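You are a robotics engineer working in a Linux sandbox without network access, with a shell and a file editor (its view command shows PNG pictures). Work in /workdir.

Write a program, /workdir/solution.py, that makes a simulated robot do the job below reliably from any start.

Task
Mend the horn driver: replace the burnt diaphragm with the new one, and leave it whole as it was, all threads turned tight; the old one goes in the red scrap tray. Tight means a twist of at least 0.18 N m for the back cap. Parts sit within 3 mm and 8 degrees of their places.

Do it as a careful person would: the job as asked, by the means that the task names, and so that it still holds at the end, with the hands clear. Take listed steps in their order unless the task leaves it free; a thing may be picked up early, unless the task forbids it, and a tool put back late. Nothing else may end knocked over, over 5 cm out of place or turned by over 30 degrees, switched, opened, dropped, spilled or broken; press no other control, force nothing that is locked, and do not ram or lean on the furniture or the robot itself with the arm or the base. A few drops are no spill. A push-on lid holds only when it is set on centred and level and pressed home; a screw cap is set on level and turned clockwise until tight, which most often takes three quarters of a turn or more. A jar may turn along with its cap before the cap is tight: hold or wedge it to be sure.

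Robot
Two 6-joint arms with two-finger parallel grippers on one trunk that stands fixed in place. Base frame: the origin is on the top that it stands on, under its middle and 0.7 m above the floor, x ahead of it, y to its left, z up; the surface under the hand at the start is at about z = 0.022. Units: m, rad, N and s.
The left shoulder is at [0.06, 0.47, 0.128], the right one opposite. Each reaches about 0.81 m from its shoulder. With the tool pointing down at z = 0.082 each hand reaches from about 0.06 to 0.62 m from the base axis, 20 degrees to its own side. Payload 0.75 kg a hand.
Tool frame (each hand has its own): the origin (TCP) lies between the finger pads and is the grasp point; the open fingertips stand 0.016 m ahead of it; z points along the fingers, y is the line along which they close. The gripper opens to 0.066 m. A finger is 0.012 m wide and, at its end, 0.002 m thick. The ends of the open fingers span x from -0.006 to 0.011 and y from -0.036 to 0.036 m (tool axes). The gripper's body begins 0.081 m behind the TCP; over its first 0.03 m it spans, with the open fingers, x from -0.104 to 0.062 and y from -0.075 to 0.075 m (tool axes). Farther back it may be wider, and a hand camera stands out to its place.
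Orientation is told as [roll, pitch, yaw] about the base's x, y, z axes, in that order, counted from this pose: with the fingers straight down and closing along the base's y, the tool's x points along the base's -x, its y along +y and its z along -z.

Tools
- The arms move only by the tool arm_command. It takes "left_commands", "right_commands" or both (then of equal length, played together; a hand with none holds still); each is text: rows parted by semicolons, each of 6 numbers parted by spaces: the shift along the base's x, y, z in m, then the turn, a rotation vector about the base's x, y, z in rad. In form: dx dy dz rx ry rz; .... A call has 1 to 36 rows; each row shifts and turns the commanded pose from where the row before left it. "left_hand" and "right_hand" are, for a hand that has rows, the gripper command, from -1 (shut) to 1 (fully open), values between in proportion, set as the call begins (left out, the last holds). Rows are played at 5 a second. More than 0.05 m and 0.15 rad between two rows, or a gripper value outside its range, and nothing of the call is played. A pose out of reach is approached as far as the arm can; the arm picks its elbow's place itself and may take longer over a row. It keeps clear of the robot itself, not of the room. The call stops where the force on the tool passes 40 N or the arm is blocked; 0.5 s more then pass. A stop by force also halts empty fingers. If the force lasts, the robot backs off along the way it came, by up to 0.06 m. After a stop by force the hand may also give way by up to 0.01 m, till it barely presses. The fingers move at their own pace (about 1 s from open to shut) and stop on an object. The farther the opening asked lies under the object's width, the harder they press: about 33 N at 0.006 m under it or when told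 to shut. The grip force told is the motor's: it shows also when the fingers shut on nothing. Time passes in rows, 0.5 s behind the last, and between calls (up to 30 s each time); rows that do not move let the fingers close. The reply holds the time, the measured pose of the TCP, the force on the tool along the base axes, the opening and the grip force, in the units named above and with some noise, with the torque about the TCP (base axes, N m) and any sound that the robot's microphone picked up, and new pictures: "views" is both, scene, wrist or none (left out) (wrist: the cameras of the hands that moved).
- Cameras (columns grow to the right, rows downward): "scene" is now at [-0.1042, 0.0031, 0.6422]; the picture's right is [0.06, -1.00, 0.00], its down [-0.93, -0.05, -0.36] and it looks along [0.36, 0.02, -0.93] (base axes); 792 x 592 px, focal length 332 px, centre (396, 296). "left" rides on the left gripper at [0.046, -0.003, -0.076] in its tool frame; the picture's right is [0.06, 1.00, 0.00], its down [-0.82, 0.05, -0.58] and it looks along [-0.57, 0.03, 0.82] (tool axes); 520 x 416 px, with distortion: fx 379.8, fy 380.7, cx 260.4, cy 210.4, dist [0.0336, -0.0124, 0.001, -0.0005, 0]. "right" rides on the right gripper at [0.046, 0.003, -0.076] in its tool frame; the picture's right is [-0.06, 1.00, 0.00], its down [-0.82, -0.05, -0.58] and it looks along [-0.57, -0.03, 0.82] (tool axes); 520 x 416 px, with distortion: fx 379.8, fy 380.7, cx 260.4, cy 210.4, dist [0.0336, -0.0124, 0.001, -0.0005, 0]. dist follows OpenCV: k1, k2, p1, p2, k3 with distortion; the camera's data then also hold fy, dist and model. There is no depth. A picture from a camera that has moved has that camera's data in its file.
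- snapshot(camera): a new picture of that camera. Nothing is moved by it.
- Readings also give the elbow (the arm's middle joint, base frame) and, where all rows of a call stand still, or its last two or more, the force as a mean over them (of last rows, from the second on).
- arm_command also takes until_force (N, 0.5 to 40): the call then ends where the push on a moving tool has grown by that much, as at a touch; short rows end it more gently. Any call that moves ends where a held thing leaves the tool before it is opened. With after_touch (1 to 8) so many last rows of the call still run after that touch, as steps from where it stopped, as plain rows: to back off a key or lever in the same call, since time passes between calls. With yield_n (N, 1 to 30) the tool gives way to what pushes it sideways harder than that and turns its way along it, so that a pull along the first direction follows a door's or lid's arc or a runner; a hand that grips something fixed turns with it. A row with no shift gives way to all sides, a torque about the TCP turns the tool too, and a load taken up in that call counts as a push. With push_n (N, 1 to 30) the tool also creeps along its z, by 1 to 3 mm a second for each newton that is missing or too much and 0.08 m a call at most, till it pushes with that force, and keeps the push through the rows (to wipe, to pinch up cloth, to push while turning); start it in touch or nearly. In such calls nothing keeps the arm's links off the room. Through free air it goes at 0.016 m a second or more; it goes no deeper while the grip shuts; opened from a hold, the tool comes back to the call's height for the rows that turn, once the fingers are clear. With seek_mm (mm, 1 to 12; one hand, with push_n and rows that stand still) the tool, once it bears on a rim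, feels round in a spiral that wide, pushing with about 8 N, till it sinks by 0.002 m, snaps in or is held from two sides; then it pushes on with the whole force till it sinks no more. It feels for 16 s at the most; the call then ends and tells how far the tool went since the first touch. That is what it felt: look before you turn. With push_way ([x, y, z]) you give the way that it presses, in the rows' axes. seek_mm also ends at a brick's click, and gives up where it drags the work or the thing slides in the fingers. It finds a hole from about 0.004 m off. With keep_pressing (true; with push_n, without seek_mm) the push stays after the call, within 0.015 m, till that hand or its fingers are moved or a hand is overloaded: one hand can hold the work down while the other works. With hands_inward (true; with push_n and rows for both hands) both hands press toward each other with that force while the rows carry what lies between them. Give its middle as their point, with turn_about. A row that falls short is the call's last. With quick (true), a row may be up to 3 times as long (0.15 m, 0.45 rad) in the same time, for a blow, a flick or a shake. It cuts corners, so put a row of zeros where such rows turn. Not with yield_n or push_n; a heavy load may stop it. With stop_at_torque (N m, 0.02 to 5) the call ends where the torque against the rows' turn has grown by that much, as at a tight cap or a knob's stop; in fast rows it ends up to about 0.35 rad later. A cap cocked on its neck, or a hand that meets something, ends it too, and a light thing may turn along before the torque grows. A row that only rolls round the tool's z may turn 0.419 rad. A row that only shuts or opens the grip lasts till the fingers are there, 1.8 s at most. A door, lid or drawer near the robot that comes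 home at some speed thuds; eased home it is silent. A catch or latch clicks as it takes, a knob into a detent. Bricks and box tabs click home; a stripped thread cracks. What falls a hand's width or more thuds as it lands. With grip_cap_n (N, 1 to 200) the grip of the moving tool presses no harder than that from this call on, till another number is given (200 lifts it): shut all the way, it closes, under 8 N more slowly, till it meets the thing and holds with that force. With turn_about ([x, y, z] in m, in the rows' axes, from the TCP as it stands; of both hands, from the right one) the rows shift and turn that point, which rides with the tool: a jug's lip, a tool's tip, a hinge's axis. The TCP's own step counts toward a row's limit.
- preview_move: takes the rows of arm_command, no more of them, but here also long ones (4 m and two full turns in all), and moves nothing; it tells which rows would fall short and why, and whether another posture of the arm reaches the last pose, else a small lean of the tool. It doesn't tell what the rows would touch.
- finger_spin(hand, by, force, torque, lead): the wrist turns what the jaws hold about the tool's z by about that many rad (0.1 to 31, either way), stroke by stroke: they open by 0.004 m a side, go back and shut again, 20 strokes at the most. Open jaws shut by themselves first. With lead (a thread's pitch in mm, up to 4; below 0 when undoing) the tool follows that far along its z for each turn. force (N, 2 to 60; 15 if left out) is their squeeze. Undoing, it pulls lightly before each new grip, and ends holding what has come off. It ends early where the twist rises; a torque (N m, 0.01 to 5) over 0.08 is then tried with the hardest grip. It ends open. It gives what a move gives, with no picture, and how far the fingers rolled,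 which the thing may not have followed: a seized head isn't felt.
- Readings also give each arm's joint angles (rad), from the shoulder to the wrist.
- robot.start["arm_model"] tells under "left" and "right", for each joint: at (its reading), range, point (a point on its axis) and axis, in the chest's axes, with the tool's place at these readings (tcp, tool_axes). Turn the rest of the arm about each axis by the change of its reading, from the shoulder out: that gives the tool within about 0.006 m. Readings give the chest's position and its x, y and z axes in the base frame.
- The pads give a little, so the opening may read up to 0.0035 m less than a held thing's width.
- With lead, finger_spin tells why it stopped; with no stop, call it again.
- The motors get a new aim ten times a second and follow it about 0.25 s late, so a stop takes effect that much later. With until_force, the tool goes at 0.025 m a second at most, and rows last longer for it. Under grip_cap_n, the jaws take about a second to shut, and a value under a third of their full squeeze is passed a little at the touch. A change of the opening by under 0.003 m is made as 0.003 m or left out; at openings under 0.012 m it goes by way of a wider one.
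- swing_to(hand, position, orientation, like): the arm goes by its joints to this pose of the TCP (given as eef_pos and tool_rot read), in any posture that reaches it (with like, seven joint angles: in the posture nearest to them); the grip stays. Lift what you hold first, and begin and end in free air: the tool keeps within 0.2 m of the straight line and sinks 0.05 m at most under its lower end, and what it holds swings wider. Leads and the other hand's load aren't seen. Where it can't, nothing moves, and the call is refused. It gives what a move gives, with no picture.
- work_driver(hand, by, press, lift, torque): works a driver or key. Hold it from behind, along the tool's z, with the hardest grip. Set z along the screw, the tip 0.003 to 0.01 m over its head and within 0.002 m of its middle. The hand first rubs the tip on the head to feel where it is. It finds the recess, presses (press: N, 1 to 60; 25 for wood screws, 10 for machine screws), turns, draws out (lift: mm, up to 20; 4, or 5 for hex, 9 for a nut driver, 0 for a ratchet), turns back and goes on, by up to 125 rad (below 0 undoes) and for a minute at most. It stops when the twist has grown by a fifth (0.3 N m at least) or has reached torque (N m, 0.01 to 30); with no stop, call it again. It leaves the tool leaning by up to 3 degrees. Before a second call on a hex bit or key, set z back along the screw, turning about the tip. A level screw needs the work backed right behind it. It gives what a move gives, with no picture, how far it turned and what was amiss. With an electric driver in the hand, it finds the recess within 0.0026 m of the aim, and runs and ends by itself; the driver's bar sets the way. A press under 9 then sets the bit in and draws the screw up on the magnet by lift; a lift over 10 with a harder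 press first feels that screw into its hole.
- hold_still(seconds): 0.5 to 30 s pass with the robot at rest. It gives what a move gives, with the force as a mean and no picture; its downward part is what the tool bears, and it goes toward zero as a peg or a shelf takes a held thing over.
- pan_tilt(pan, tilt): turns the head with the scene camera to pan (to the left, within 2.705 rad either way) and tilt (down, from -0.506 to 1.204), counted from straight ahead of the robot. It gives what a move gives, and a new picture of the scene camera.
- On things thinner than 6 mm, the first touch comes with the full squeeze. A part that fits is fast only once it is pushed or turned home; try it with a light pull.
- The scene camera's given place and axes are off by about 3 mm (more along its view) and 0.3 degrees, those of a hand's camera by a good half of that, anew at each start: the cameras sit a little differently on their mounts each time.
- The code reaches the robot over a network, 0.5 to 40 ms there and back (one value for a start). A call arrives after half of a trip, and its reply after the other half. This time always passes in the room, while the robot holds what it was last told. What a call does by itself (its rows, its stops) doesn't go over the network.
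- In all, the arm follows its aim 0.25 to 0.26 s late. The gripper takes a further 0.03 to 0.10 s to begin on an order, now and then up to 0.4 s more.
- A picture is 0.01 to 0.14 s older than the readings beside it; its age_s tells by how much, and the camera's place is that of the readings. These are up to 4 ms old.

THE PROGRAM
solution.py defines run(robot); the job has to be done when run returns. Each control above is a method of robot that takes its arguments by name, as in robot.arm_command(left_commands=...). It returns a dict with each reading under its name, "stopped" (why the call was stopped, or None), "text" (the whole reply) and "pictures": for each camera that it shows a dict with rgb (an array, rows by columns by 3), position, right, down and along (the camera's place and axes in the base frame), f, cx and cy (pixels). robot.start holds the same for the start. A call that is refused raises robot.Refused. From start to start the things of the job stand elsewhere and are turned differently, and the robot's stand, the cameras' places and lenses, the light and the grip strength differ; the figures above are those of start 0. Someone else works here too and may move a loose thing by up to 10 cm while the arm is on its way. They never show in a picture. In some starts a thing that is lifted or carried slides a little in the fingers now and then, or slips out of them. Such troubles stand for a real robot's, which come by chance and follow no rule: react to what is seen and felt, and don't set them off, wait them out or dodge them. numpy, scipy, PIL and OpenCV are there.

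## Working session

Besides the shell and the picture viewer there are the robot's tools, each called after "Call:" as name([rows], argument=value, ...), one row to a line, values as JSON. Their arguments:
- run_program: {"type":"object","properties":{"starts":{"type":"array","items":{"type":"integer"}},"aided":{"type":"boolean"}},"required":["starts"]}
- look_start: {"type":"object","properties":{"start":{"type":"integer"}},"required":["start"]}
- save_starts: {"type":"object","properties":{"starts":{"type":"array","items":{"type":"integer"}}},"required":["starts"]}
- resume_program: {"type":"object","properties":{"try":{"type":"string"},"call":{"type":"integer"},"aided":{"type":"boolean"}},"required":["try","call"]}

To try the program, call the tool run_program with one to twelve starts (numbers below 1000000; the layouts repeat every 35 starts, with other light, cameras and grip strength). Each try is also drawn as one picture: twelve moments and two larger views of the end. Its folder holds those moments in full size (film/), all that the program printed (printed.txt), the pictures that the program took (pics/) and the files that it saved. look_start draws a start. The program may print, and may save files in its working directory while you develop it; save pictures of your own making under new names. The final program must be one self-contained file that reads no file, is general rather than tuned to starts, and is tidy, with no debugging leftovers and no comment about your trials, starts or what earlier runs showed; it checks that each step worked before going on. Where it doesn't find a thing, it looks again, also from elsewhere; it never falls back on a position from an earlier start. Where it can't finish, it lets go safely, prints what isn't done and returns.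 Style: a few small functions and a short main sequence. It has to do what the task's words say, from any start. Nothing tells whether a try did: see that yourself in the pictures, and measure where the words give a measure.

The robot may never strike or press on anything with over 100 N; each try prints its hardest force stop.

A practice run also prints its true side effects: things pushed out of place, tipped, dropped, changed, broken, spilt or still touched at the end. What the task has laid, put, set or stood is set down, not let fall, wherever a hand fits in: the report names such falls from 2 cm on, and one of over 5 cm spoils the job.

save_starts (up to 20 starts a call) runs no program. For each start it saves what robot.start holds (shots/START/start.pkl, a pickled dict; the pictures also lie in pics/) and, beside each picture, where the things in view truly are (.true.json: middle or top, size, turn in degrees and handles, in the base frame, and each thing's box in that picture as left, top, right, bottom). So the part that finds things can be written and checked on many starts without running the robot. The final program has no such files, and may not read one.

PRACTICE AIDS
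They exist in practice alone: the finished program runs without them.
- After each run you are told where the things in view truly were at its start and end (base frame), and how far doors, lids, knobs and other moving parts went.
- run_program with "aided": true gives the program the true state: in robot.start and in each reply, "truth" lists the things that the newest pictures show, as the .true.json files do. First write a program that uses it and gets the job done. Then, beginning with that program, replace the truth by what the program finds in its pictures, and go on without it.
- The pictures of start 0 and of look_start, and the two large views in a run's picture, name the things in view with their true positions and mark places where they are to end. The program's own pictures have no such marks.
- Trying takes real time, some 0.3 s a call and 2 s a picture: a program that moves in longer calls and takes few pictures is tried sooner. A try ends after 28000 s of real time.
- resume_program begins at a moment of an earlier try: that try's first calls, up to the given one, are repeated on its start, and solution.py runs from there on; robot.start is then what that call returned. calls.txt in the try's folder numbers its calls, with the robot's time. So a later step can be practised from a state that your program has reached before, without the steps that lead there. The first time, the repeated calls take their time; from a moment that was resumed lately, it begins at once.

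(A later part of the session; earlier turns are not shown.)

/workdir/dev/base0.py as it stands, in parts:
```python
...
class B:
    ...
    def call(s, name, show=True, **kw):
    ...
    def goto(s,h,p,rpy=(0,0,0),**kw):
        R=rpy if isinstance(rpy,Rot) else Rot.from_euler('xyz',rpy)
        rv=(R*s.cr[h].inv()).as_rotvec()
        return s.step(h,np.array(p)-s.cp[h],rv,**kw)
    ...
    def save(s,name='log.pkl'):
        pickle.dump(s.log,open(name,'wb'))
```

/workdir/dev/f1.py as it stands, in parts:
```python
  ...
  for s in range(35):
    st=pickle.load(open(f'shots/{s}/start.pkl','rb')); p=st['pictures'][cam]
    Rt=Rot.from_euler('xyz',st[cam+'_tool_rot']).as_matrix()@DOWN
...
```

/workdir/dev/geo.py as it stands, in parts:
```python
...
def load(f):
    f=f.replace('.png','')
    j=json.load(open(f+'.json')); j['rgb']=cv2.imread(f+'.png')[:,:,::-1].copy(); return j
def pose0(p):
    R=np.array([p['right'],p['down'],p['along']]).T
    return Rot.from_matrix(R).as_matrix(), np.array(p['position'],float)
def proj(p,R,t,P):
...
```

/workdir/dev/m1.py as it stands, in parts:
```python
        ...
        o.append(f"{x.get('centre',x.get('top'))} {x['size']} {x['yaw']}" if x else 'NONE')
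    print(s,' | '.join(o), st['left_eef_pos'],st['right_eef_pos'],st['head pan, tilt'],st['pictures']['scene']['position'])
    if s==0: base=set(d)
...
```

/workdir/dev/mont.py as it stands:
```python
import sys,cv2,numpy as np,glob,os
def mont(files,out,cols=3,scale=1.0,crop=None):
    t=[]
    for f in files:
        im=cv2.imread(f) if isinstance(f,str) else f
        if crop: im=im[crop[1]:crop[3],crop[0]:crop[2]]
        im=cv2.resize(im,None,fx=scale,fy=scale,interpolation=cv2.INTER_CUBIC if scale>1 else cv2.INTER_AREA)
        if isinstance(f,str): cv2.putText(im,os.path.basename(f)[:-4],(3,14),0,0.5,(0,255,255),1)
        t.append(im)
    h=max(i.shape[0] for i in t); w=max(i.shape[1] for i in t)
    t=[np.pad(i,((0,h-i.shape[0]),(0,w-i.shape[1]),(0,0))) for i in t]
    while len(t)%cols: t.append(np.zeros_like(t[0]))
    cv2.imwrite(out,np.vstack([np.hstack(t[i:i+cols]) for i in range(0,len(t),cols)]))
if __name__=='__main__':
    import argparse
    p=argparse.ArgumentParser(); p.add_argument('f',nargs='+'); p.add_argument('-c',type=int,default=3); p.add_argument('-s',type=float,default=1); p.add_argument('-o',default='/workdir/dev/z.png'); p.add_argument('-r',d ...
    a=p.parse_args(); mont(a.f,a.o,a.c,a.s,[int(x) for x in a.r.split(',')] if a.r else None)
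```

View /workdir/dev/z.png

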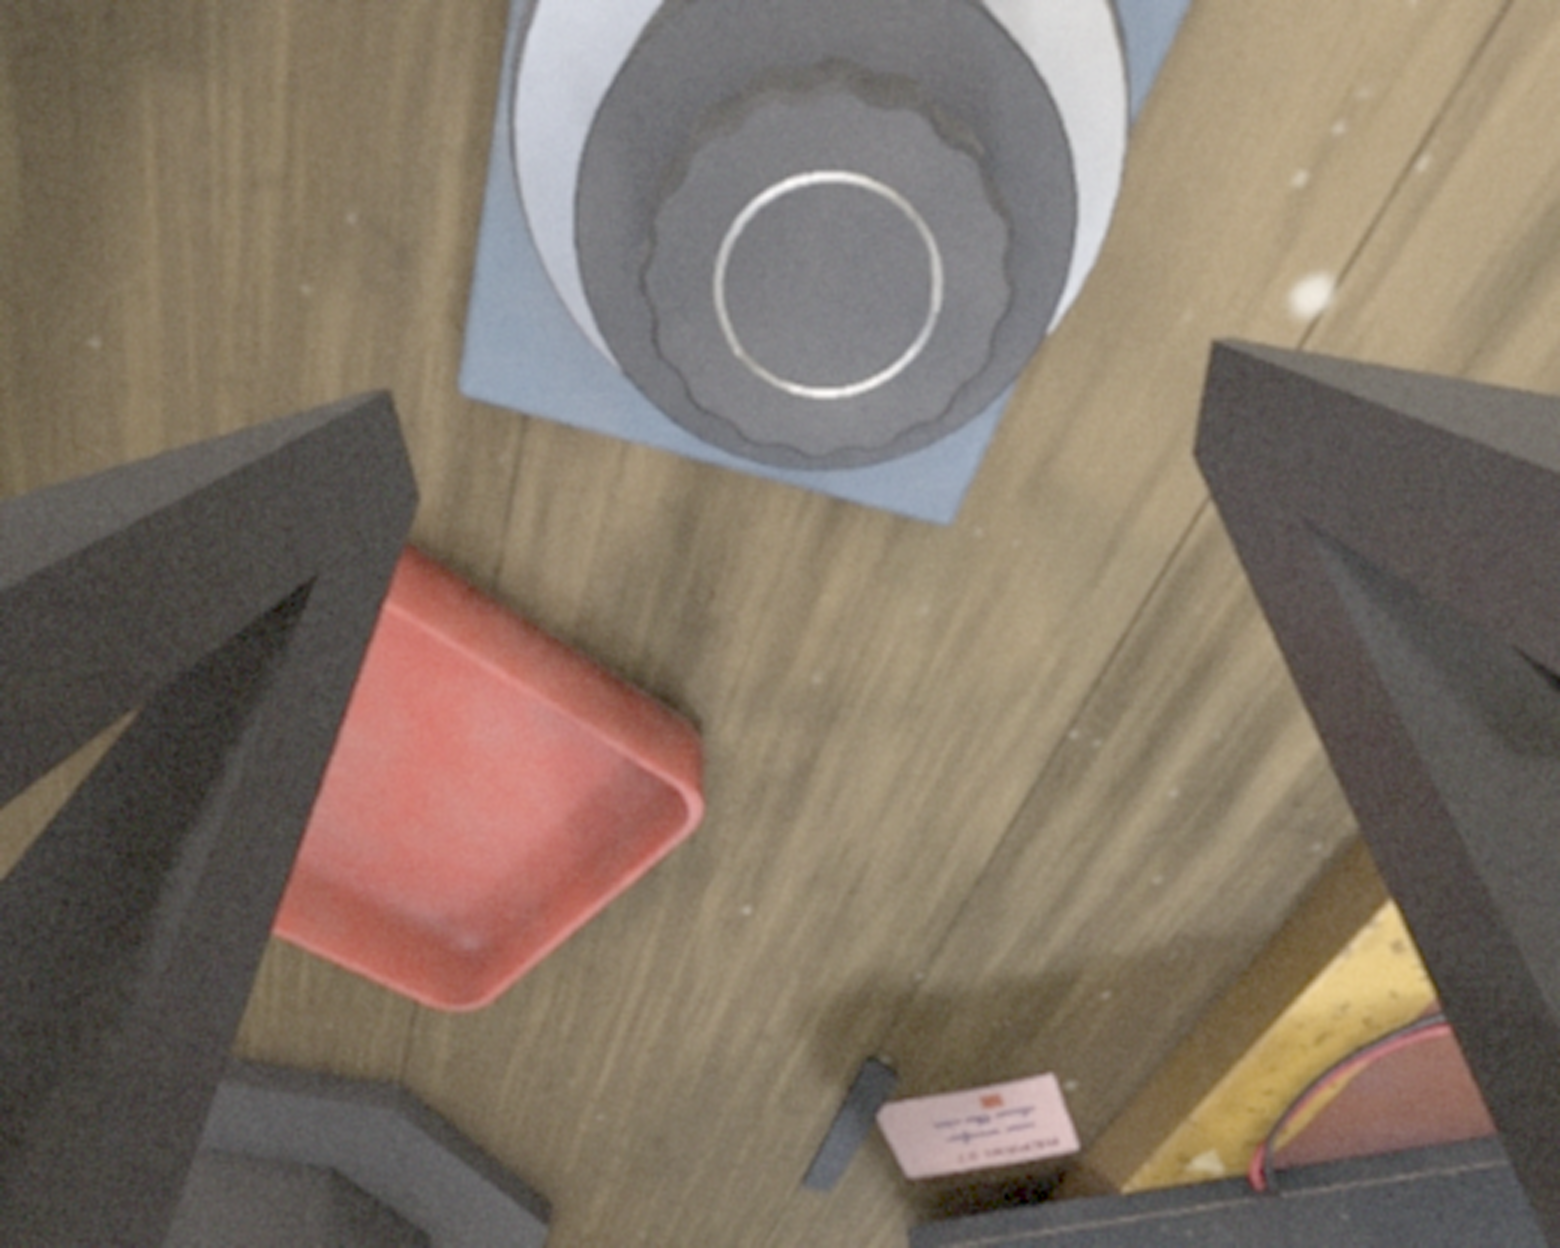

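```bash
cd /workdir; cat > dev/vis.py <<'E'
import cv2
import numpy as np
from scipy.ndimage import gaussian_filter, map_coordinates
from scipy.optimize import least_squares
from scipy.spatial.transform import Rotation as Rot

GREY, BLUE, RED, LINE = range(4)
DOWN = np.diag([-1.0, 1.0, -1.0])


def turn(vector):
    return Rot.from_rotvec(vector).as_matrix()


def yawed(angle):
    return turn([0, 0, angle])


class View:
    def __init__(self, picture):
        self.rgb = picture["rgb"].astype(np.float32)
        self.axes = Rot.from_matrix(np.array([picture[k] for k in ("right", "down", "along")]).T).as_matrix()
        self.place = np.array(picture["position"], float)
        self.lens = np.array([[picture["f"], 0, picture["cx"]], [0, picture.get("fy", picture["f"]), picture["cy"]], [0, 0, 1]])
        self.dist = np.array(picture.get("dist", [0] * 5), float)
        r, g, b = np.moveaxis(self.rgb / np.percentile(self.rgb, 70), 2, 0)
        grey = (r + g + b) / 3
        self.layers = [gaussian_filter(a, 0.7) for a in (grey, 2 * (b - r), 2 * (r - g), grey)]
        self.hidden = np.zeros(grey.shape, np.uint8)

    def pixels(self, points):
        c = (np.asarray(points) - self.place) @ self.axes
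        x, y = c[..., 0] / c[..., 2], c[..., 1] / c[..., 2]
        k1, k2, p1, p2, k3 = self.dist
        r = np.minimum(x * x + y * y, 2)
        s = 1 + r * (k1 + r * (k2 + r * k3))
        x, y = x * s + 2 * p1 * x * y + p2 * (r + 2 * x * x), y * s + p1 * (r + 2 * y * y) + 2 * p2 * x * y
        return np.stack([x, y], -1) * np.diag(self.lens)[:2] + self.lens[:2, 2]

    def on_level(self, pixels, z):
        flat = cv2.undistortPoints(np.array(pixels, float).reshape(-1, 1, 2), self.lens, self.dist).reshape(-1, 2)
        rays = np.c_[flat, np.ones(len(flat))] @ self.axes.T
        return self.place + rays * ((z - self.place[2]) / rays[:, 2:])

    def hide(self, points, margin=3):
        hull = cv2.convexHull(np.round(self.pixels(points)).astype(np.int32))
        cv2.fillConvexPoly(self.hidden, hull, 1)
        cv2.polylines(self.hidden, [hull], True, 1, 2 * margin)


def sample(image, pixels, outside=np.nan):
    return map_coordinates(image, [pixels[..., 1], pixels[..., 0]], order=1, cval=outside)


def circle(radius, z, layer=GREY, inside=True, at=(0, 0), n=72):
    a = np.linspace(0, 2 * np.pi, n, endpoint=False)
    side = 1 if inside else -1
    return np.c_[at[0] + radius * np.cos(a), at[1] + radius * np.sin(a), np.full(n, z),
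                 -side * np.sin(a), side * np.cos(a), np.zeros(n), np.full(n, layer)]


def line(a, b, layer=GREY, n=30):
    a, b = np.array(a, float), np.array(b, float)
    return np.c_[a + np.linspace(0.06, 0.94, n)[:, None] * (b - a),
                 np.tile((b - a) / np.linalg.norm(b - a), (n, 1)), np.full(n, layer)]


def edge_pixels(view, model, pose):
    axes, place = pose
    points = model[:, :3] @ axes.T + place
    at = view.pixels(points)
    along = view.pixels(points + 1e-4 * model[:, 3:6] @ axes.T) - at
    normal = along[:, ::-1] * [1, -1] / np.linalg.norm(along, axis=1, keepdims=True)
    return at, normal


def contrast(view, model, at, normal, gap):
    out = np.zeros(at.shape[:-1])
    for layer in np.unique(model[:, 6]).astype(int):
        k = model[:, 6] == layer
        image, step = view.layers[layer], gap * normal[k, None]
        if layer == LINE:
            out[k] = sample(image, at[k]) - np.maximum(sample(image, at[k] + 2.5 * step), sample(image, at[k] - 2.5 * step))
        else:
            out[k] = sample(image, at[k] + step) - sample(image, at[k] - step)
    return np.where(sample(view.hidden, at, 1) > 0, np.nan, out)


def best_shift(view, model, pose, reach):
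    at, normal = edge_pixels(view, model, pose)
    steps = np.arange(-reach, reach + 1, 2.0)
    shifts = np.stack(np.meshgrid(steps, steps), -1).reshape(-1, 2)
    score = np.nan_to_num(np.clip(contrast(view, model, at[:, None] + shifts, normal, 3), -0.3, 0.3)).mean(0)
    shift = shifts[score.argmax()]
    middle = model[:, :3].mean(0) @ pose[0].T + pose[1]
    return view.on_level(view.pixels(middle) + shift, middle[2])[0] - middle


def fit(view, model, pose, slack, reaches=(8, 5, 3, 2), pivot=None):
    """slack: sigma of (turn xyz, shift xyz)"""
    slack = np.array(slack, float)
    pivot = pose[1] if pivot is None else pivot

    def posed(x):
        r = turn(x[:3] * slack[:3])
        return r @ pose[0], r @ (pose[1] - pivot) + pivot + x[3:] * slack[3:]

    x = np.zeros(6)
    for reach in reaches:
        at, normal = edge_pixels(view, model, posed(x))
        steps = np.arange(-reach, reach + 0.1, 0.25)
        c = contrast(view, model, at[:, None] + normal[:, None] * steps[:, None], normal, 1.0)
        seen = ~np.isnan(c).any(1)
        c = np.nan_to_num(c)
        peak = c.argmax(1)
        good = seen & (c.max(1) > 0.06) & (peak > 0) & (peak < len(steps) - 1)
        found, normal, points = (at + normal * steps[peak, None])[good], normal[good], model[good, :3]

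        def misses(x):
            axes, place = posed(x)
            return np.r_[((view.pixels(points @ axes.T + place) - found) * normal).sum(1), x]

        result = least_squares(misses, x, loss="cauchy", f_scale=0.3 * reach)
        x = result.x
    close = np.sum(abs(result.fun[:-6]) < 1.0)
    view.debug = (found, result.fun[:-6])
    return posed(x), close / max(seen.sum(), 0.25 * len(model))
E
cat > dev/t1.py <<'E'
import sys,pickle,time; sys.path.insert(0,'dev')
from vis import *
from mont import mont
def drawfit(v,models,s=2):
    im=cv2.resize((255*(v.rgb[:,:,::-1]/255)**.7).astype(np.uint8),None,fx=s,fy=s,interpolation=cv2.INTER_CUBIC)
    for model,pose in models:
        at,n=edge_pixels(v,model,pose)
        hid=sample(v.hidden,at,1)>0
        for u,h in zip(at,hid):
            if abs(u).max()<3000: cv2.circle(im,tuple(np.round((u+.5)*s-.5).astype(int)),1,(0,0,255) if h else (0,255,0),-1)
    return im
def finger_hulls(Rt,pt,w):
    for s in(-1,1):
        y=w/2
        yield np.array([[.009,s*(y-.002),.019],[-.009,s*(y-.002),.019],[.009,s*(y+.006),.019],[.02,s*(y-.002),-.03],[-.022,s*(y-.002),-.04],[.02,s*(y+.03),-.03],[-.022,s*(y+.03),-.04]])@Rt.T+pt
def driver_model(cam,cap=True):
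    c=[(.05,-.065),(.05,.065),(-.05,.065),(-.05,-.065)]; m=[]
    for a,b in zip(c,c[1:]+c[:1]):
        n=np.array([b[1]-a[1],a[0]-b[0]])
        if n@(cam[:2]-a)<0: m.append(line((*a,.0129),(*b,.0129),BLUE))
    m+=[circle(.0426,.0438,n=100),circle(.0045,.0178,at=(0,.0542),n=12),circle(.0045,.0178,at=(0,-.0542),n=12),circle(.004,.0438,RED,at=(0,-.0368),n=12)]
    return np.vstack(m)
if __name__=='__main__':
  log=pickle.load(open(sys.argv[1]+'/log.pkl','rb')); ims=[]
  for i,(name,kw,o) in enumerate(log[:int(sys.argv[2])]):
    if 'right' not in o.get('pictures',{}) or 'right_eef_pos' not in o: continue
    t0=time.time(); v=View(o['pictures']['right']); Rt=Rot.from_euler('xyz',o['right_tool_rot']).as_matrix()@DOWN; pt=np.array(o['right_eef_pos'])
    for h in finger_hulls(Rt,pt,o['right_gripper_width']): v.hide(h)
    C=np.array([.14,-.05,0]); pose=(np.eye(3),C)
    m=driver_model(v.place-C); ring=circle(.012,.09,LINE,n=48)
    pose=(pose[0],pose[1]+best_shift(v,m,pose,40))
    v.hide(np.vstack([circle(.03,.045),circle(.03,.076)])[:,:3]+pose[1])
    pose,q=fit(v,m,pose,[.1,.1,.1,.02,.02,.01])
    h=v.hidden.copy(); v.hidden[:]=0
    sh=best_shift(v,ring,pose,20); p2,q2=fit(v,ring,(pose[0],pose[1]+sh),[0,0,0,.01,.01,.01])
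    v.hidden=h
    Rd,pd=pose
    print(i+1,'yaw',o['right_tool_rot'][2],'q',round(q,2),round(q2,2),'dR',Rot.from_matrix(Rd.T).as_rotvec().round(4),'dp',(Rd.T@(pt-pd)+C-pt).round(4),'ring off',(p2[1]-pd).round(4),'ring in tool',(Rt.T@(p2[1]+p2[0]@[0,0,.09]-pt)).round(4),round(time.time()-t0,2))
    ims.append(drawfit(v,[(m,pose),(ring,p2)],1)[:260])
  mont(ims[:12],'dev/z.png',3)
E
python3 dev/t1.py runs/006_start0 14;
```

```text
4 yaw -1.199 q 0.97 1.0 dR [ 0.0056  0.0449 -0.0205] dp [-0.0005 -0.0095  0.0001] ring off [-0.0002 -0.0003  0.0002] ring in tool [0.0048 0.0056 0.0483] 0.12
5 yaw -0.4 q 0.94 1.0 dR [ 0.003   0.051  -0.0219] dp [ 0.0024 -0.009   0.    ] ring off [ 0.0002 -0.0003  0.    ] ring in tool [0.0006 0.0042 0.0481] 0.11
6 yaw 0.399 q 0.85 1.0 dR [-0.0027  0.0535 -0.0203] dp [ 0.0041 -0.0061 -0.0001] ring off [ 0.0005  0.0001 -0.0001] ring in tool [-0.0014  0.0012  0.0454] 0.1
7 yaw 1.203 q 0.98 1.0 dR [-0.0014  0.0478 -0.0196] dp [ 0.0028 -0.004  -0.0006] ring off [-0.      0.     -0.0002] ring in tool [-0.0007 -0.0025  0.0449] 0.09
8 yaw 1.997 q 0.93 1.0 dR [-0.0005  0.0498 -0.0212] dp [ 0.001  -0.0028 -0.0002] ring off [ 0.0002 -0.     -0.0002] ring in tool [ 0.0021 -0.0035  0.0462] 0.1
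10 yaw -1.202 q 0.73 1.0 dR [-0.      0.0447 -0.0263] dp [-0.0002 -0.0086 -0.0001] ring off [-0.0001  0.0001  0.0004] ring in tool [0.0019 0.0031 0.0032] 0.11
13 yaw 1.944 q 0.69 1.0 dR [-0.002   0.0451 -0.0481] dp [ 0.0024 -0.0013 -0.0004] ring off [-0.0002  0.0002  0.0009] ring in tool [0.0011 0.0017 0.003 ] 0.1
```

View /workdir/dev/z.png

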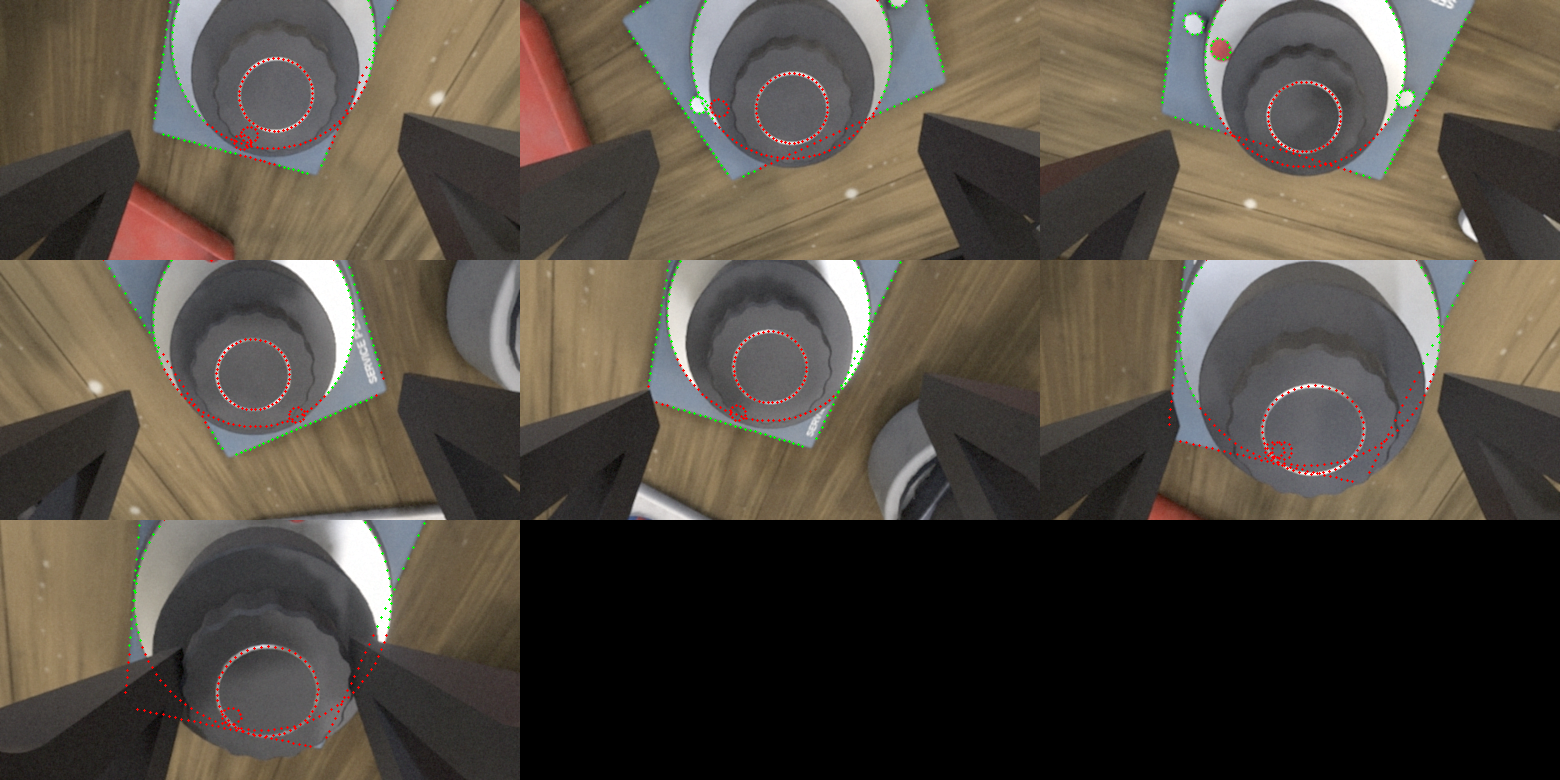

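```bash
cd /workdir; cat > dev/show.sh <<'E'
d=${1:-$(ls -d /workdir/runs/* | tail -1)}; echo $d; grep -v "${2:-new diaph}" $d/printed.txt | sed -E "s/'size': [^]]*], //; s/(right|left) cmd//; s/'foot_top_z': //; s/'name': //; s/'centre': //" | paste -s -d' ' | sed -E 's/ ([0-9]+ >>)/\n\1/g; s/ +/ /g; s/arm_command//g; s/stopped None//g' | cut -c1-420
E
cat dev/base0.py > solution.py; cat >> solution.py <<'E'
def run(robot):
    b=B(robot)
    h='right'
    T=Rot.from_rotvec([0,-0.045,0])
    b.goto('left',[0.17,0.25,0.22])
    b.goto(h,[0.18,-0.15,0.26])
    b.goto(h,[0.1395,-0.044,0.14],T,still=2)
    b.step(h,[0,0,0.091-0.14],speed=0.01,still=2,views='wrist')
    for k in range(4):
        o=b.call('finger_spin',hand='right',by=-6.0,force=30,lead=-2)
        b.call('snapshot',camera='right')
        if b.last['right_gripper_width']<0.05: break
    b.step(h,[0,0,0.05],speed=0.01,still=2,views='both')
    b.save()
E
```

```text
(no output)
```

Call:
run_program(starts=[0], aided=true)

```text
start 0: the program ran to its end; ended at 173 s after 13 calls; force stops 0; side effects: none; picture: runs/007_start0/film.png
truly, at the start (base frame, m): new diaphragm middle [0.179, 0.133, 0.01], turned -109.0 degrees; back cap middle [0.14, -0.05, 0.067], turned -90.0 degrees; scrap top [0.091, -0.221, 0.004], turned -114.0 degrees; radio volume knob middle [0.341, 0.11, 0.106], turned to 0.0 degrees (shut 0.0, open 270.0); radio tuning knob middle [0.341, 0.133, 0.106], turned to 0.0 degrees (shut 0.0, open 270.0); radio tone knob middle [0.341, 0.156, 0.106], turned to 0.0 degrees (shut 0.0, open 270.0); amplifier board middle [0.356, -0.003, 0.066], turned -90.0 degrees; blue amplifier lead middle [0.401, 0.009, 0.054]; three-inch woofer middle [0.399, -0.056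, 0.067], turned -78.0 degrees; subwoofer cabinet middle [0.407, -0.373, 0.109], turned -54.0 degrees; small transformer middle [0.468, -0.007, 0.063], turned -132.0 degrees; terminal tag middle [0.364, -0.082, 0.051], turned -40.0 degrees; square speaker box middle [0.405, -0.047, 0.026], turned -90.0 degrees; short cream wire middle [0.409, -0.099, 0.051], turned -90.0 degrees; red crocodile clip middle [0.482, -0.046, 0.053], turned 118.0 degrees; portable radio middle [0.365, 0.196, 0.057], turned -90.0 degrees
truly, at the end (base frame, m): new diaphragm middle [0.179, 0.133, 0.01], turned -109.0 degrees; back cap middle [0.14, -0.05, 0.073], turned 167.0 degrees; scrap top [0.091, -0.221, 0.004], turned -114.0 degrees; horn driver magnet middle [0.14, -0.05, 0.036], turned -90.0 degrees; radio tone knob middle [0.341, 0.156, 0.106], turned to 0.0 degrees (shut 0.0, open 270.0); red scrap tray middle [0.091, -0.221, 0.013], turned -114.0 degrees; white parts tray middle [0.158, 0.181, 0.007], turned -109.0 degrees; radio tuning knob middle [0.341, 0.133, 0.106], turned to 0.0 degrees (shut 0.0, open 270.0); amplifier board middle [0.356, -0.003, 0.066], turned -90.0 degrees; terminal tag middle [0.364, -0.082, 0.051], turned -40.0 degrees; radio volume knob middle [0.341, 0.11, 0.106], turned to 0.0 degrees (shut 0.0, open 270.0); right bench drawer middle [0.125, -0.12, -0.103], slid to 0.0 (shut 0.0, open 0.28); portable radio middle [0.365, 0.196, 0.057], turned -90.0 degrees; three-inch woofer middle [0.399, -0.056, 0.067], turned -78.0 degrees; blue amplifier lead middle [0.401, 0.009, 0.054]; short cream wire middle [0.409, -0.099, 0.051], turned -90.0 degrees
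truly, parts that move: radio volume knob turns from 0 (shut) to 270 (open) degrees: 0 at the start, 0 to 0 on the way, 0 at the end; radio tuning knob turns from 0 (shut) to 270 (open) degrees: 0 at the start, 0 to 0 on the way, 0 at the end; radio tone knob turns from 0 (shut) to 270 (open) degrees: 0 at the start, 0 to 0 on the way, 0 at the end; right bench drawer slides from 0 (shut) to 280 (open) mm: 0 at the start, 0 to 0 on the way, 0 at the end
kes: 3
     T {'name': 'new diaphragm', 'centre': [0.179, 0.133, 0.01], 'size': [0.045, 0.045, 0.01], 'yaw': -109.0, 'tilt': 0, 'foot_top_z': [0.005, 0.015]}
     T {'name': 'back cap', 'centre': [0.14, -0.05, 0.073], 'size': [0.06, 0.06, 0.045], 'yaw': -180.0, 'tilt': 0, 'foot_top_z': [0.05, 0.095]}
10 >> snapshot {'camera': 'right'} t None stopped None
     right cmd [ 0.1395 -0.044   0.091 ] [-0.    -0.045  0.   ] pos [0.1385, -0.0442, 0.1005] [0.03, 0.042, -2.621] F [0.3, 3.8, 1.1] M [-0.08, 0.04, -0.03] w 0.0614 0.1
     # taken
     T {'name': 'new diaphragm', 'centre': [0.179, 0.133, 0.01], 'size': [0.045, 0.045, 0.01], 'yaw': -109.0, 'tilt': 0, 'foot_top_z': [0.005, 0.015]}
     T {'name': 'back cap', 'centre': [0.14, -0.05, 0.073], 'size': [0.06, 0.06, 0.045], 'yaw': -180.0, 'tilt': 0, 'foot_top_z': [0.05, 0.095]}
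11 >> finger_spin {'hand': 'right', 'by': -6.0, 'force': 30, 'lead': -2} t 171.4 stopped None
     right cmd [ 0.1395 -0.044   0.091 ] [-0.    -0.045  0.   ] pos [0.1387, -0.0454, 0.1036] [0.025, 0.045, -2.913] F [0.9, -0.2, 0.8] M [-0.13, 0.07, -0.03] w 0.0614 0.0
     # fingers rolled: -6.004
     # strokes: 3
     T {'name': 'new diaphragm', 'centre': [0.179, 0.133, 0.01], 'size': [0.045, 0.045, 0.01], 'yaw': -109.0, 'tilt': 0, 'foot_top_z': [0.005, 0.015]}
     T {'name': 'back cap', 'centre': [0.14, -0.05, 0.073], 'size': [0.06, 0.06, 0.045], 'yaw': 167.0, 'tilt': 0, 'foot_top_z': [0.051, 0.096]}
12 >> snapshot {'camera': 'right'} t None stopped None
     right cmd [ 0.1395 -0.044   0.091 ] [-0.    -0.045  0.   ] pos [0.1387, -0.0454, 0.1036] [0.025, 0.045, -2.913] F [0.9, -0.2, 0.8] M [-0.13, 0.07, -0.03] w 0.0614 0.0
     # taken
     T {'name': 'new diaphragm', 'centre': [0.179, 0.133, 0.01], 'size': [0.045, 0.045, 0.01], 'yaw': -109.0, 'tilt': 0, 'foot_top_z': [0.005, 0.015]}
     T {'name': 'back cap', 'centre': [0.14, -0.05, 0.073], 'size': [0.06, 0.06, 0.045], 'yaw': 167.0, 'tilt': 0, 'foot_top_z': [0.051, 0.096]}
13 >> arm_command {'views': 'both'} t 173.4 stopped None
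     right cmd [ 0.1395 -0.044   0.141 ] [-0.    -0.045  0.   ] pos [0.1383, -0.0457, 0.1432] [0.046, 0.039, -2.915] F [0.0, 1.1, -3.1] M [0.17, 0.0, 0.02] w 0.0614 0.1
     T {'name': 'new diaphragm', 'centre': [0.179, 0.133, 0.01], 'size': [0.045, 0.045, 0.01], 'yaw': -109.0, 'tilt': 0, 'foot_top_z': [0.005, 0.015]}
     T {'name': 'back cap', 'centre': [0.14, -0.05, 0.073], 'size': [0.06, 0.06, 0.045], 'yaw': 167.0, 'tilt': 0, 'foot_top_z': [0.051, 0.096]}
```

```bash
cd /workdir; bash dev/show.sh; cd runs/007_start0/pics; python3 /workdir/dev/mont.py $(ls *right.png | tail -6) -c 3
```

```text
/workdir/runs/007_start0
1 >>  {} t 2.6  [0.17 0.25 0.22] [-0. 0. 0.] pos [0.1722, 0.2471, 0.2269] [-0.009, -0.009, -0.002] F [2.4, -2.8, 1.2] M [-0.14, -0.01, -0.02] w 0.066 0.1 T {'back cap', [0.14, -0.05, 0.067], 'yaw': -90.0, 'tilt': 0, [0.045, 0.09]}
2 >>  {} t 4.7  [ 0.18 -0.15 0.26] [-0. 0. -0.] pos [0.1793, -0.1525, 0.2592] [-0.009, -0.003, 0.004] F [-1.6, -3.8, -2.7] M [0.03, 0.03, 0.0] w 0.066 0.0 T {'back cap', [0.14, -0.05, 0.067], 'yaw': -90.0, 'tilt': 0, [0.045, 0.09]}
3 >>  {} t 6.9  [ 0.1395 -0.044 0.14 ] [-0. -0.045 0. ] pos [0.1395, -0.047, 0.1375] [-0.014, -0.052, -0.002] F [-1.2, -5.3, -0.4] M [-0.12, 0.06, 0.02] w 0.066 0.0 T {'back cap', [0.14, -0.05, 0.067], 'yaw': -90.0, 'tilt': 0, [0.045, 0.09]}
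4 >>  {'views': 'wrist'} t 8.8  [ 0.1395 -0.044 0.091 ] [-0. -0.045 0. ] pos [0.14, -0.0436, 0.0945] [0.002, -0.054, -0.004] F [-0.7, 1.9, 2.1] M [-0.11, 0.04, -0.03] w 0.066 0.2 T {'back cap', [0.14, -0.05, 0.067], 'yaw': -90.0, 'tilt': 0, [0.045, 0.09]}
5 >> finger_spin {'hand': 'right', 'by': -6.0, 'force': 30, 'lead': -2} t 33.5  [ 0.1395 -0.044 0.091 ] [-0. -0.045 0. ] pos [0.1393, -0.0432, 0.095] [-0.023, 0.056, 2.834] F [-0.1, 3.8, 0.8] M [-0.09, 0.03, -0.02] w 0.0614 0.1 # fingers rolled: -6.004 # strokes: 3 T {'back cap', [0.14, -0.05, 0.069], 'yaw': -107.0, 'tilt': 0, [0.047, 0.092]}
6 >> snapshot {'camera': 'right'} t None  [ 0.1395 -0.044 0.091 ] [-0. -0.045 0. ] pos [0.1393, -0.0432, 0.095] [-0.023, 0.056, 2.834] F [-0.1, 3.8, 0.8] M [-0.09, 0.03, -0.02] w 0.0614 0.1 # taken T {'back cap', [0.14, -0.05, 0.069], 'yaw': -107.0, 'tilt': 0, [0.047, 0.092]}
7 >> finger_spin {'hand': 'right', 'by': -6.0, 'force': 30, 'lead': -2} t 103.4  [ 0.1395 -0.044 0.091 ] [-0. -0.045 0. ] pos [0.1403, -0.0441, 0.0993] [0.045, 0.03, -2.318] F [-0.6, -1.3, -0.4] M [0.1, 0.04, 0.01] w 0.066 0.0 # fingers rolled: -5.376 # strokes: 5 T {'back cap', [0.14, -0.05, 0.071], 'yaw': -164.0, 'tilt': 0, [0.049, 0.094]}
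8 >> snapshot {'camera': 'right'} t None  [ 0.1395 -0.044 0.091 ] [-0. -0.045 0. ] pos [0.1403, -0.0441, 0.0993] [0.045, 0.03, -2.318] F [-0.6, -1.3, -0.4] M [0.1, 0.04, 0.01] w 0.066 0.0 # taken T {'back cap', [0.14, -0.05, 0.071], 'yaw': -164.0, 'tilt': 0, [0.049, 0.094]}
9 >> finger_spin {'hand': 'right', 'by': -6.0, 'force': 30, 'lead': -2} t 136.7  [ 0.1395 -0.044 0.091 ] [-0. -0.045 0. ] pos [0.1385, -0.0442, 0.1005] [0.03, 0.042, -2.621] F [0.3, 3.8, 1.1] M [-0.08, 0.04, -0.03] w 0.0614 0.1 # fingers rolled: -6.004 # strokes: 3 T {'back cap', [0.14, -0.05, 0.073], 'yaw': -180.0, 'tilt': 0, [0.05, 0.095]}
10 >> snapshot {'camera': 'right'} t None  [ 0.1395 -0.044 0.091 ] [-0. -0.045 0. ] pos [0.1385, -0.0442, 0.1005] [0.03, 0.042, -2.621] F [0.3, 3.8, 1.1] M [-0.08, 0.04, -0.03] w 0.0614 0.1 # taken T {'back cap', [0.14, -0.05, 0.073], 'yaw': -180.0, 'tilt': 0, [0.05, 0.095]}
11 >> finger_spin {'hand': 'right', 'by': -6.0, 'force': 30, 'lead': -2} t 171.4  [ 0.1395 -0.044 0.091 ] [-0. -0.045 0. ] pos [0.1387, -0.0454, 0.1036] [0.025, 0.045, -2.913] F [0.9, -0.2, 0.8] M [-0.13, 0.07, -0.03] w 0.0614 0.0 # fingers rolled: -6.004 # strokes: 3 T {'back cap', [0.14, -0.05, 0.073], 'yaw': 167.0, 'tilt': 0, [0.051, 0.096]}
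12 >> snapshot {'camera': 'right'} t None  [ 0.1395 -0.044 0.091 ] [-0. -0.045 0. ] pos [0.1387, -0.0454, 0.1036] [0.025, 0.045, -2.913] F [0.9, -0.2, 0.8] M [-0.13, 0.07, -0.03] w 0.0614 0.0 # taken T {'back cap', [0.14, -0.05, 0.073], 'yaw': 167.0, 'tilt': 0, [0.051, 0.096]}
13 >>  {'views': 'both'} t 173.4  [ 0.1395 -0.044 0.141 ] [-0. -0.045 0. ] pos [0.1383, -0.0457, 0.1432] [0.046, 0.039, -2.915] F [0.0, 1.1, -3.1] M [0.17, 0.0, 0.02] w 0.0614 0.1 T {'back cap', [0.14, -0.05, 0.073], 'yaw': 167.0, 'tilt': 0, [0.051, 0.096]}
```

View /workdir/dev/z.png

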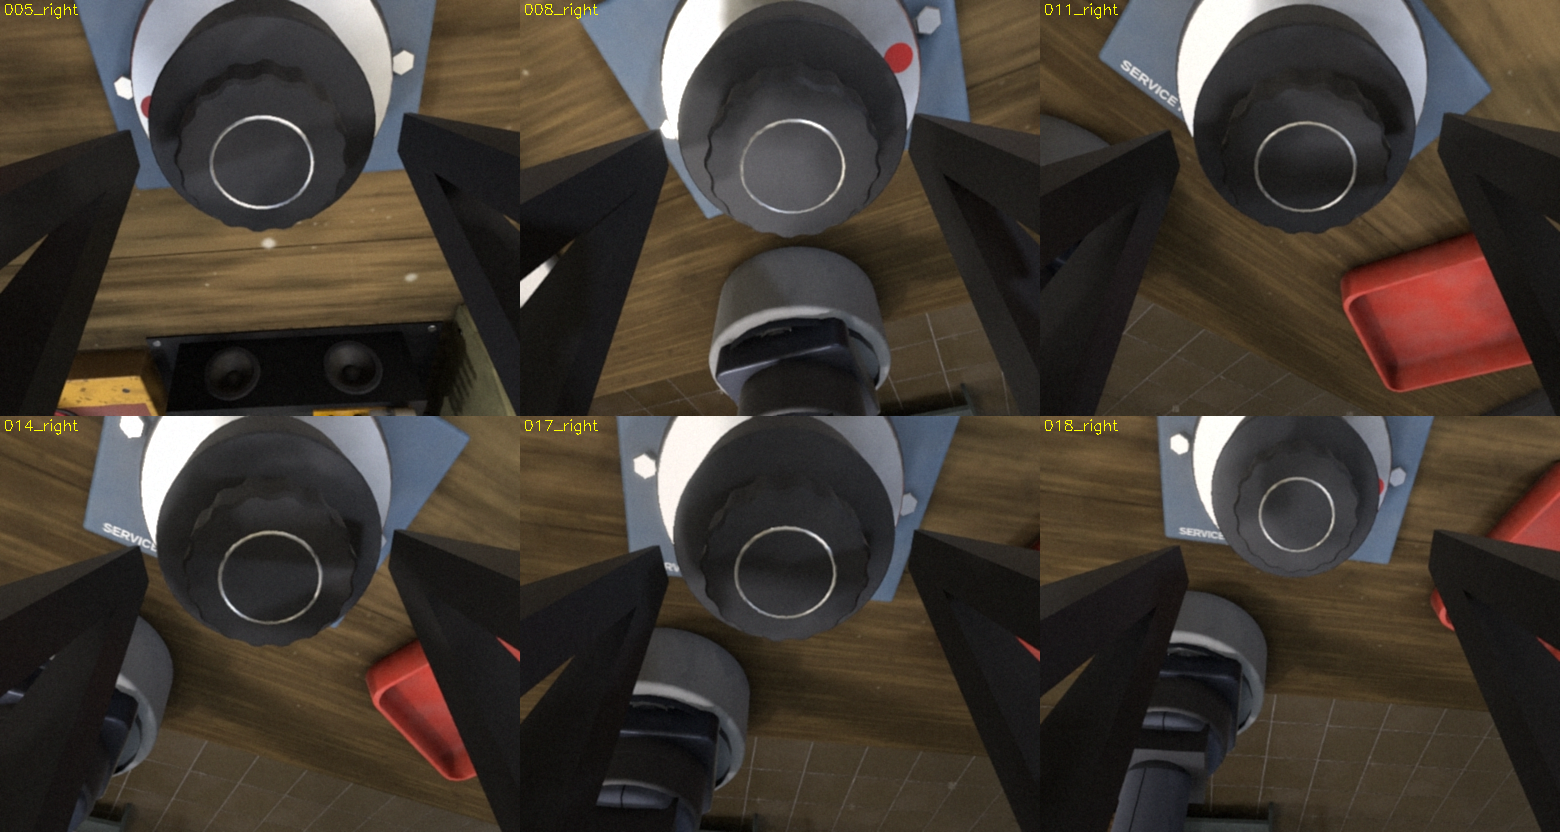

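```bash
cd /workdir; cat dev/base0.py > solution.py; cat >> solution.py <<'E'
def run(robot):
    b=B(robot)
    h='right'
    T=Rot.from_rotvec([0,-0.045,0])
    b.step(h,[0,0,0],[0,0,-3.0],still=1)
    b.step(h,[0,0,-0.007],speed=0.01,still=2)
    b.step(h,[0,0,0],right_hand=-1,still=2,views='wrist')
    b.step(h,[0,0,0.008],speed=0.002,still=2,views='wrist')
    b.step(h,[0,0,0.008],speed=0.002,still=2)
    b.step(h,[0,0,0.03],speed=0.005,still=2,views='wrist')
    b.step(h,[-0.03,-0.04,0],speed=0.01,still=2,views='wrist')
    b.step(h,[0.03,-0.15,0.03],still=2,views='both')
    h='left'
    b.goto(h,[0.10,-0.05,0.17],still=2,views='wrist')
    b.goto(h,[0.11,-0.05,0.13],still=2,views='wrist')
    b.goto(h,[0.135,-0.05,0.10],still=2,views='wrist')
    b.goto(h,[0.11,-0.02,0.10],still=2,views='wrist')
    b.goto(h,[0.14,0.01,0.10],[0,0,-1.4],still=2,views='wrist')
    b.save()
E
```

```text
(no output)
```

Call:
resume_program(try="007_start0", call=11, aided=true)

```text
start 0: the program ran to its end; ended at 200 s after 13 calls; force stops 0; side effects: hd cap is still touched; picture: runs/008_start0/film.png
truly, at the start (base frame, m): new diaphragm middle [0.179, 0.133, 0.01], turned -109.0 degrees; back cap middle [0.14, -0.05, 0.067], turned -90.0 degrees; scrap top [0.091, -0.221, 0.004], turned -114.0 degrees; radio volume knob middle [0.341, 0.11, 0.106], turned to 0.0 degrees (shut 0.0, open 270.0); radio tuning knob middle [0.341, 0.133, 0.106], turned to 0.0 degrees (shut 0.0, open 270.0); radio tone knob middle [0.341, 0.156, 0.106], turned to 0.0 degrees (shut 0.0, open 270.0); amplifier board middle [0.356, -0.003, 0.066], turned -90.0 degrees; blue amplifier lead middle [0.401, 0.009, 0.054]; three-inch woofer middle [0.399, -0.056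, 0.067], turned -78.0 degrees; subwoofer cabinet middle [0.407, -0.373, 0.109], turned -54.0 degrees; small transformer middle [0.468, -0.007, 0.063], turned -132.0 degrees; terminal tag middle [0.364, -0.082, 0.051], turned -40.0 degrees; square speaker box middle [0.405, -0.047, 0.026], turned -90.0 degrees; short cream wire middle [0.409, -0.099, 0.051], turned -90.0 degrees; red crocodile clip middle [0.482, -0.046, 0.053], turned 118.0 degrees; portable radio middle [0.365, 0.196, 0.057], turned -90.0 degrees
truly, at the end (base frame, m): new diaphragm middle [0.179, 0.133, 0.01], turned -109.0 degrees; clamp ring middle [0.14, -0.05, 0.069], turned -92.0 degrees; back cap middle [0.136, -0.236, 0.151], turned 168.0 degrees; burnt diaphragm middle [0.14, -0.05, 0.059], turned -91.0 degrees; scrap top [0.091, -0.221, 0.004], turned -114.0 degrees; horn driver magnet middle [0.14, -0.05, 0.036], turned -90.0 degrees; red scrap tray middle [0.091, -0.221, 0.013], turned -114.0 degrees; white parts tray middle [0.158, 0.181, 0.007], turned -109.0 degrees; amplifier board middle [0.356, -0.003, 0.066], turned -90.0 degrees; right bench drawer middle [0.125, -0.12, -0.103], slid to 0.0 (shut 0.0, open 0.28); radio volume knob middle [0.341, 0.11, 0.106], turned to 0.0 degrees (shut 0.0, open 270.0); black rubber strip middle [0.248, -0.349, 0.002], turned -89.0 degrees; radio tuning knob middle [0.341, 0.133, 0.106], turned to 0.0 degrees (shut 0.0, open 270.0); terminal tag middle [0.364, -0.082, 0.051], turned -40.0 degrees; radio tone knob middle [0.341, 0.156, 0.106], turned to 0.0 degrees (shut 0.0, open 270.0); three-inch woofer middle [0.399, -0.056, 0.067], turned -78.0 degrees
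truly, parts that move: radio volume knob turns from 0 (shut) to 270 (open) degrees: 0 at the start, 0 to 0 on the way, 0 at the end; radio tuning knob turns from 0 (shut) to 270 (open) degrees: 0 at the start, 0 to 0 on the way, 0 at the end; radio tone knob turns from 0 (shut) to 270 (open) degrees: 0 at the start, 0 to 0 on the way, 0 at the end; right bench drawer slides from 0 (shut) to 280 (open) mm: 0 at the start, 0 to 0 on the way, 0 at the end
0.0, -0.009, 0.003] F [0.8, -3.4, 3.5] M [0.11, 0.03, 0.06] w 0.066 0.1
     T {'name': 'new diaphragm', 'centre': [0.179, 0.133, 0.01], 'size': [0.045, 0.045, 0.01], 'yaw': -109.0, 'tilt': 0, 'foot_top_z': [0.005, 0.015]}
     T {'name': 'back cap', 'centre': [0.136, -0.236, 0.151], 'size': [0.06, 0.06, 0.045], 'yaw': 168.0, 'tilt': 1, 'foot_top_z': [0.128, 0.174]}
     T {'name': 'burnt diaphragm', 'centre': [0.14, -0.05, 0.059], 'size': [0.045, 0.045, 0.01], 'yaw': -90.0, 'tilt': 0, 'foot_top_z': [0.054, 0.064]}
11 >> arm_command {'views': 'wrist'} t 195.5 stopped None
     left cmd [ 0.135 -0.05   0.1  ] [0. 0. 0.] pos [0.1364, -0.0487, 0.099] [-0.003, -0.009, 0.005] F [0.8, -1.2, 2.5] M [0.13, -0.06, 0.01] w 0.066 0.1
     T {'name': 'new diaphragm', 'centre': [0.179, 0.133, 0.01], 'size': [0.045, 0.045, 0.01], 'yaw': -109.0, 'tilt': 0, 'foot_top_z': [0.005, 0.015]}
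     T {'name': 'back cap', 'centre': [0.136, -0.236, 0.151], 'size': [0.06, 0.06, 0.045], 'yaw': 168.0, 'tilt': 1, 'foot_top_z': [0.128, 0.174]}
     T {'name': 'burnt diaphragm', 'centre': [0.14, -0.05, 0.059], 'size': [0.045, 0.045, 0.01], 'yaw': -90.0, 'tilt': 0, 'foot_top_z': [0.054, 0.064]}
12 >> arm_command {'views': 'wrist'} t 196.8 stopped None
     left cmd [ 0.11 -0.02  0.1 ] [0. 0. 0.] pos [0.1102, -0.0179, 0.0851] [0.024, -0.005, 0.0] F [0.6, -6.4, -0.8] M [-0.03, -0.01, 0.01] w 0.066 0.0
     T {'name': 'new diaphragm', 'centre': [0.179, 0.133, 0.01], 'size': [0.045, 0.045, 0.01], 'yaw': -109.0, 'tilt': 0, 'foot_top_z': [0.005, 0.015]}
     T {'name': 'back cap', 'centre': [0.136, -0.236, 0.151], 'size': [0.06, 0.06, 0.045], 'yaw': 168.0, 'tilt': 1, 'foot_top_z': [0.128, 0.173]}
     T {'name': 'burnt diaphragm', 'centre': [0.14, -0.05, 0.059], 'size': [0.045, 0.045, 0.01], 'yaw': -91.0, 'tilt': 0, 'foot_top_z': [0.054, 0.064]}
13 >> arm_command {'views': 'wrist'} t 200.2 stopped None
     left cmd [0.14 0.01 0.1 ] [ 0.   0.  -1.4] pos [0.1393, 0.0108, 0.0874] [-0.009, 0.028, -1.398] F [1.7, -7.0, -0.7] M [0.07, 0.0, 0.02] w 0.066 0.2
     T {'name': 'new diaphragm', 'centre': [0.179, 0.133, 0.01], 'size': [0.045, 0.045, 0.01], 'yaw': -109.0, 'tilt': 0, 'foot_top_z': [0.005, 0.015]}
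     T {'name': 'back cap', 'centre': [0.136, -0.236, 0.151], 'size': [0.06, 0.06, 0.045], 'yaw': 168.0, 'tilt': 0, 'foot_top_z': [0.128, 0.173]}
     T {'name': 'burnt diaphragm', 'centre': [0.14, -0.05, 0.059], 'size': [0.045, 0.045, 0.01], 'yaw': -91.0, 'tilt': 0, 'foot_top_z': [0.054, 0.064]}
```

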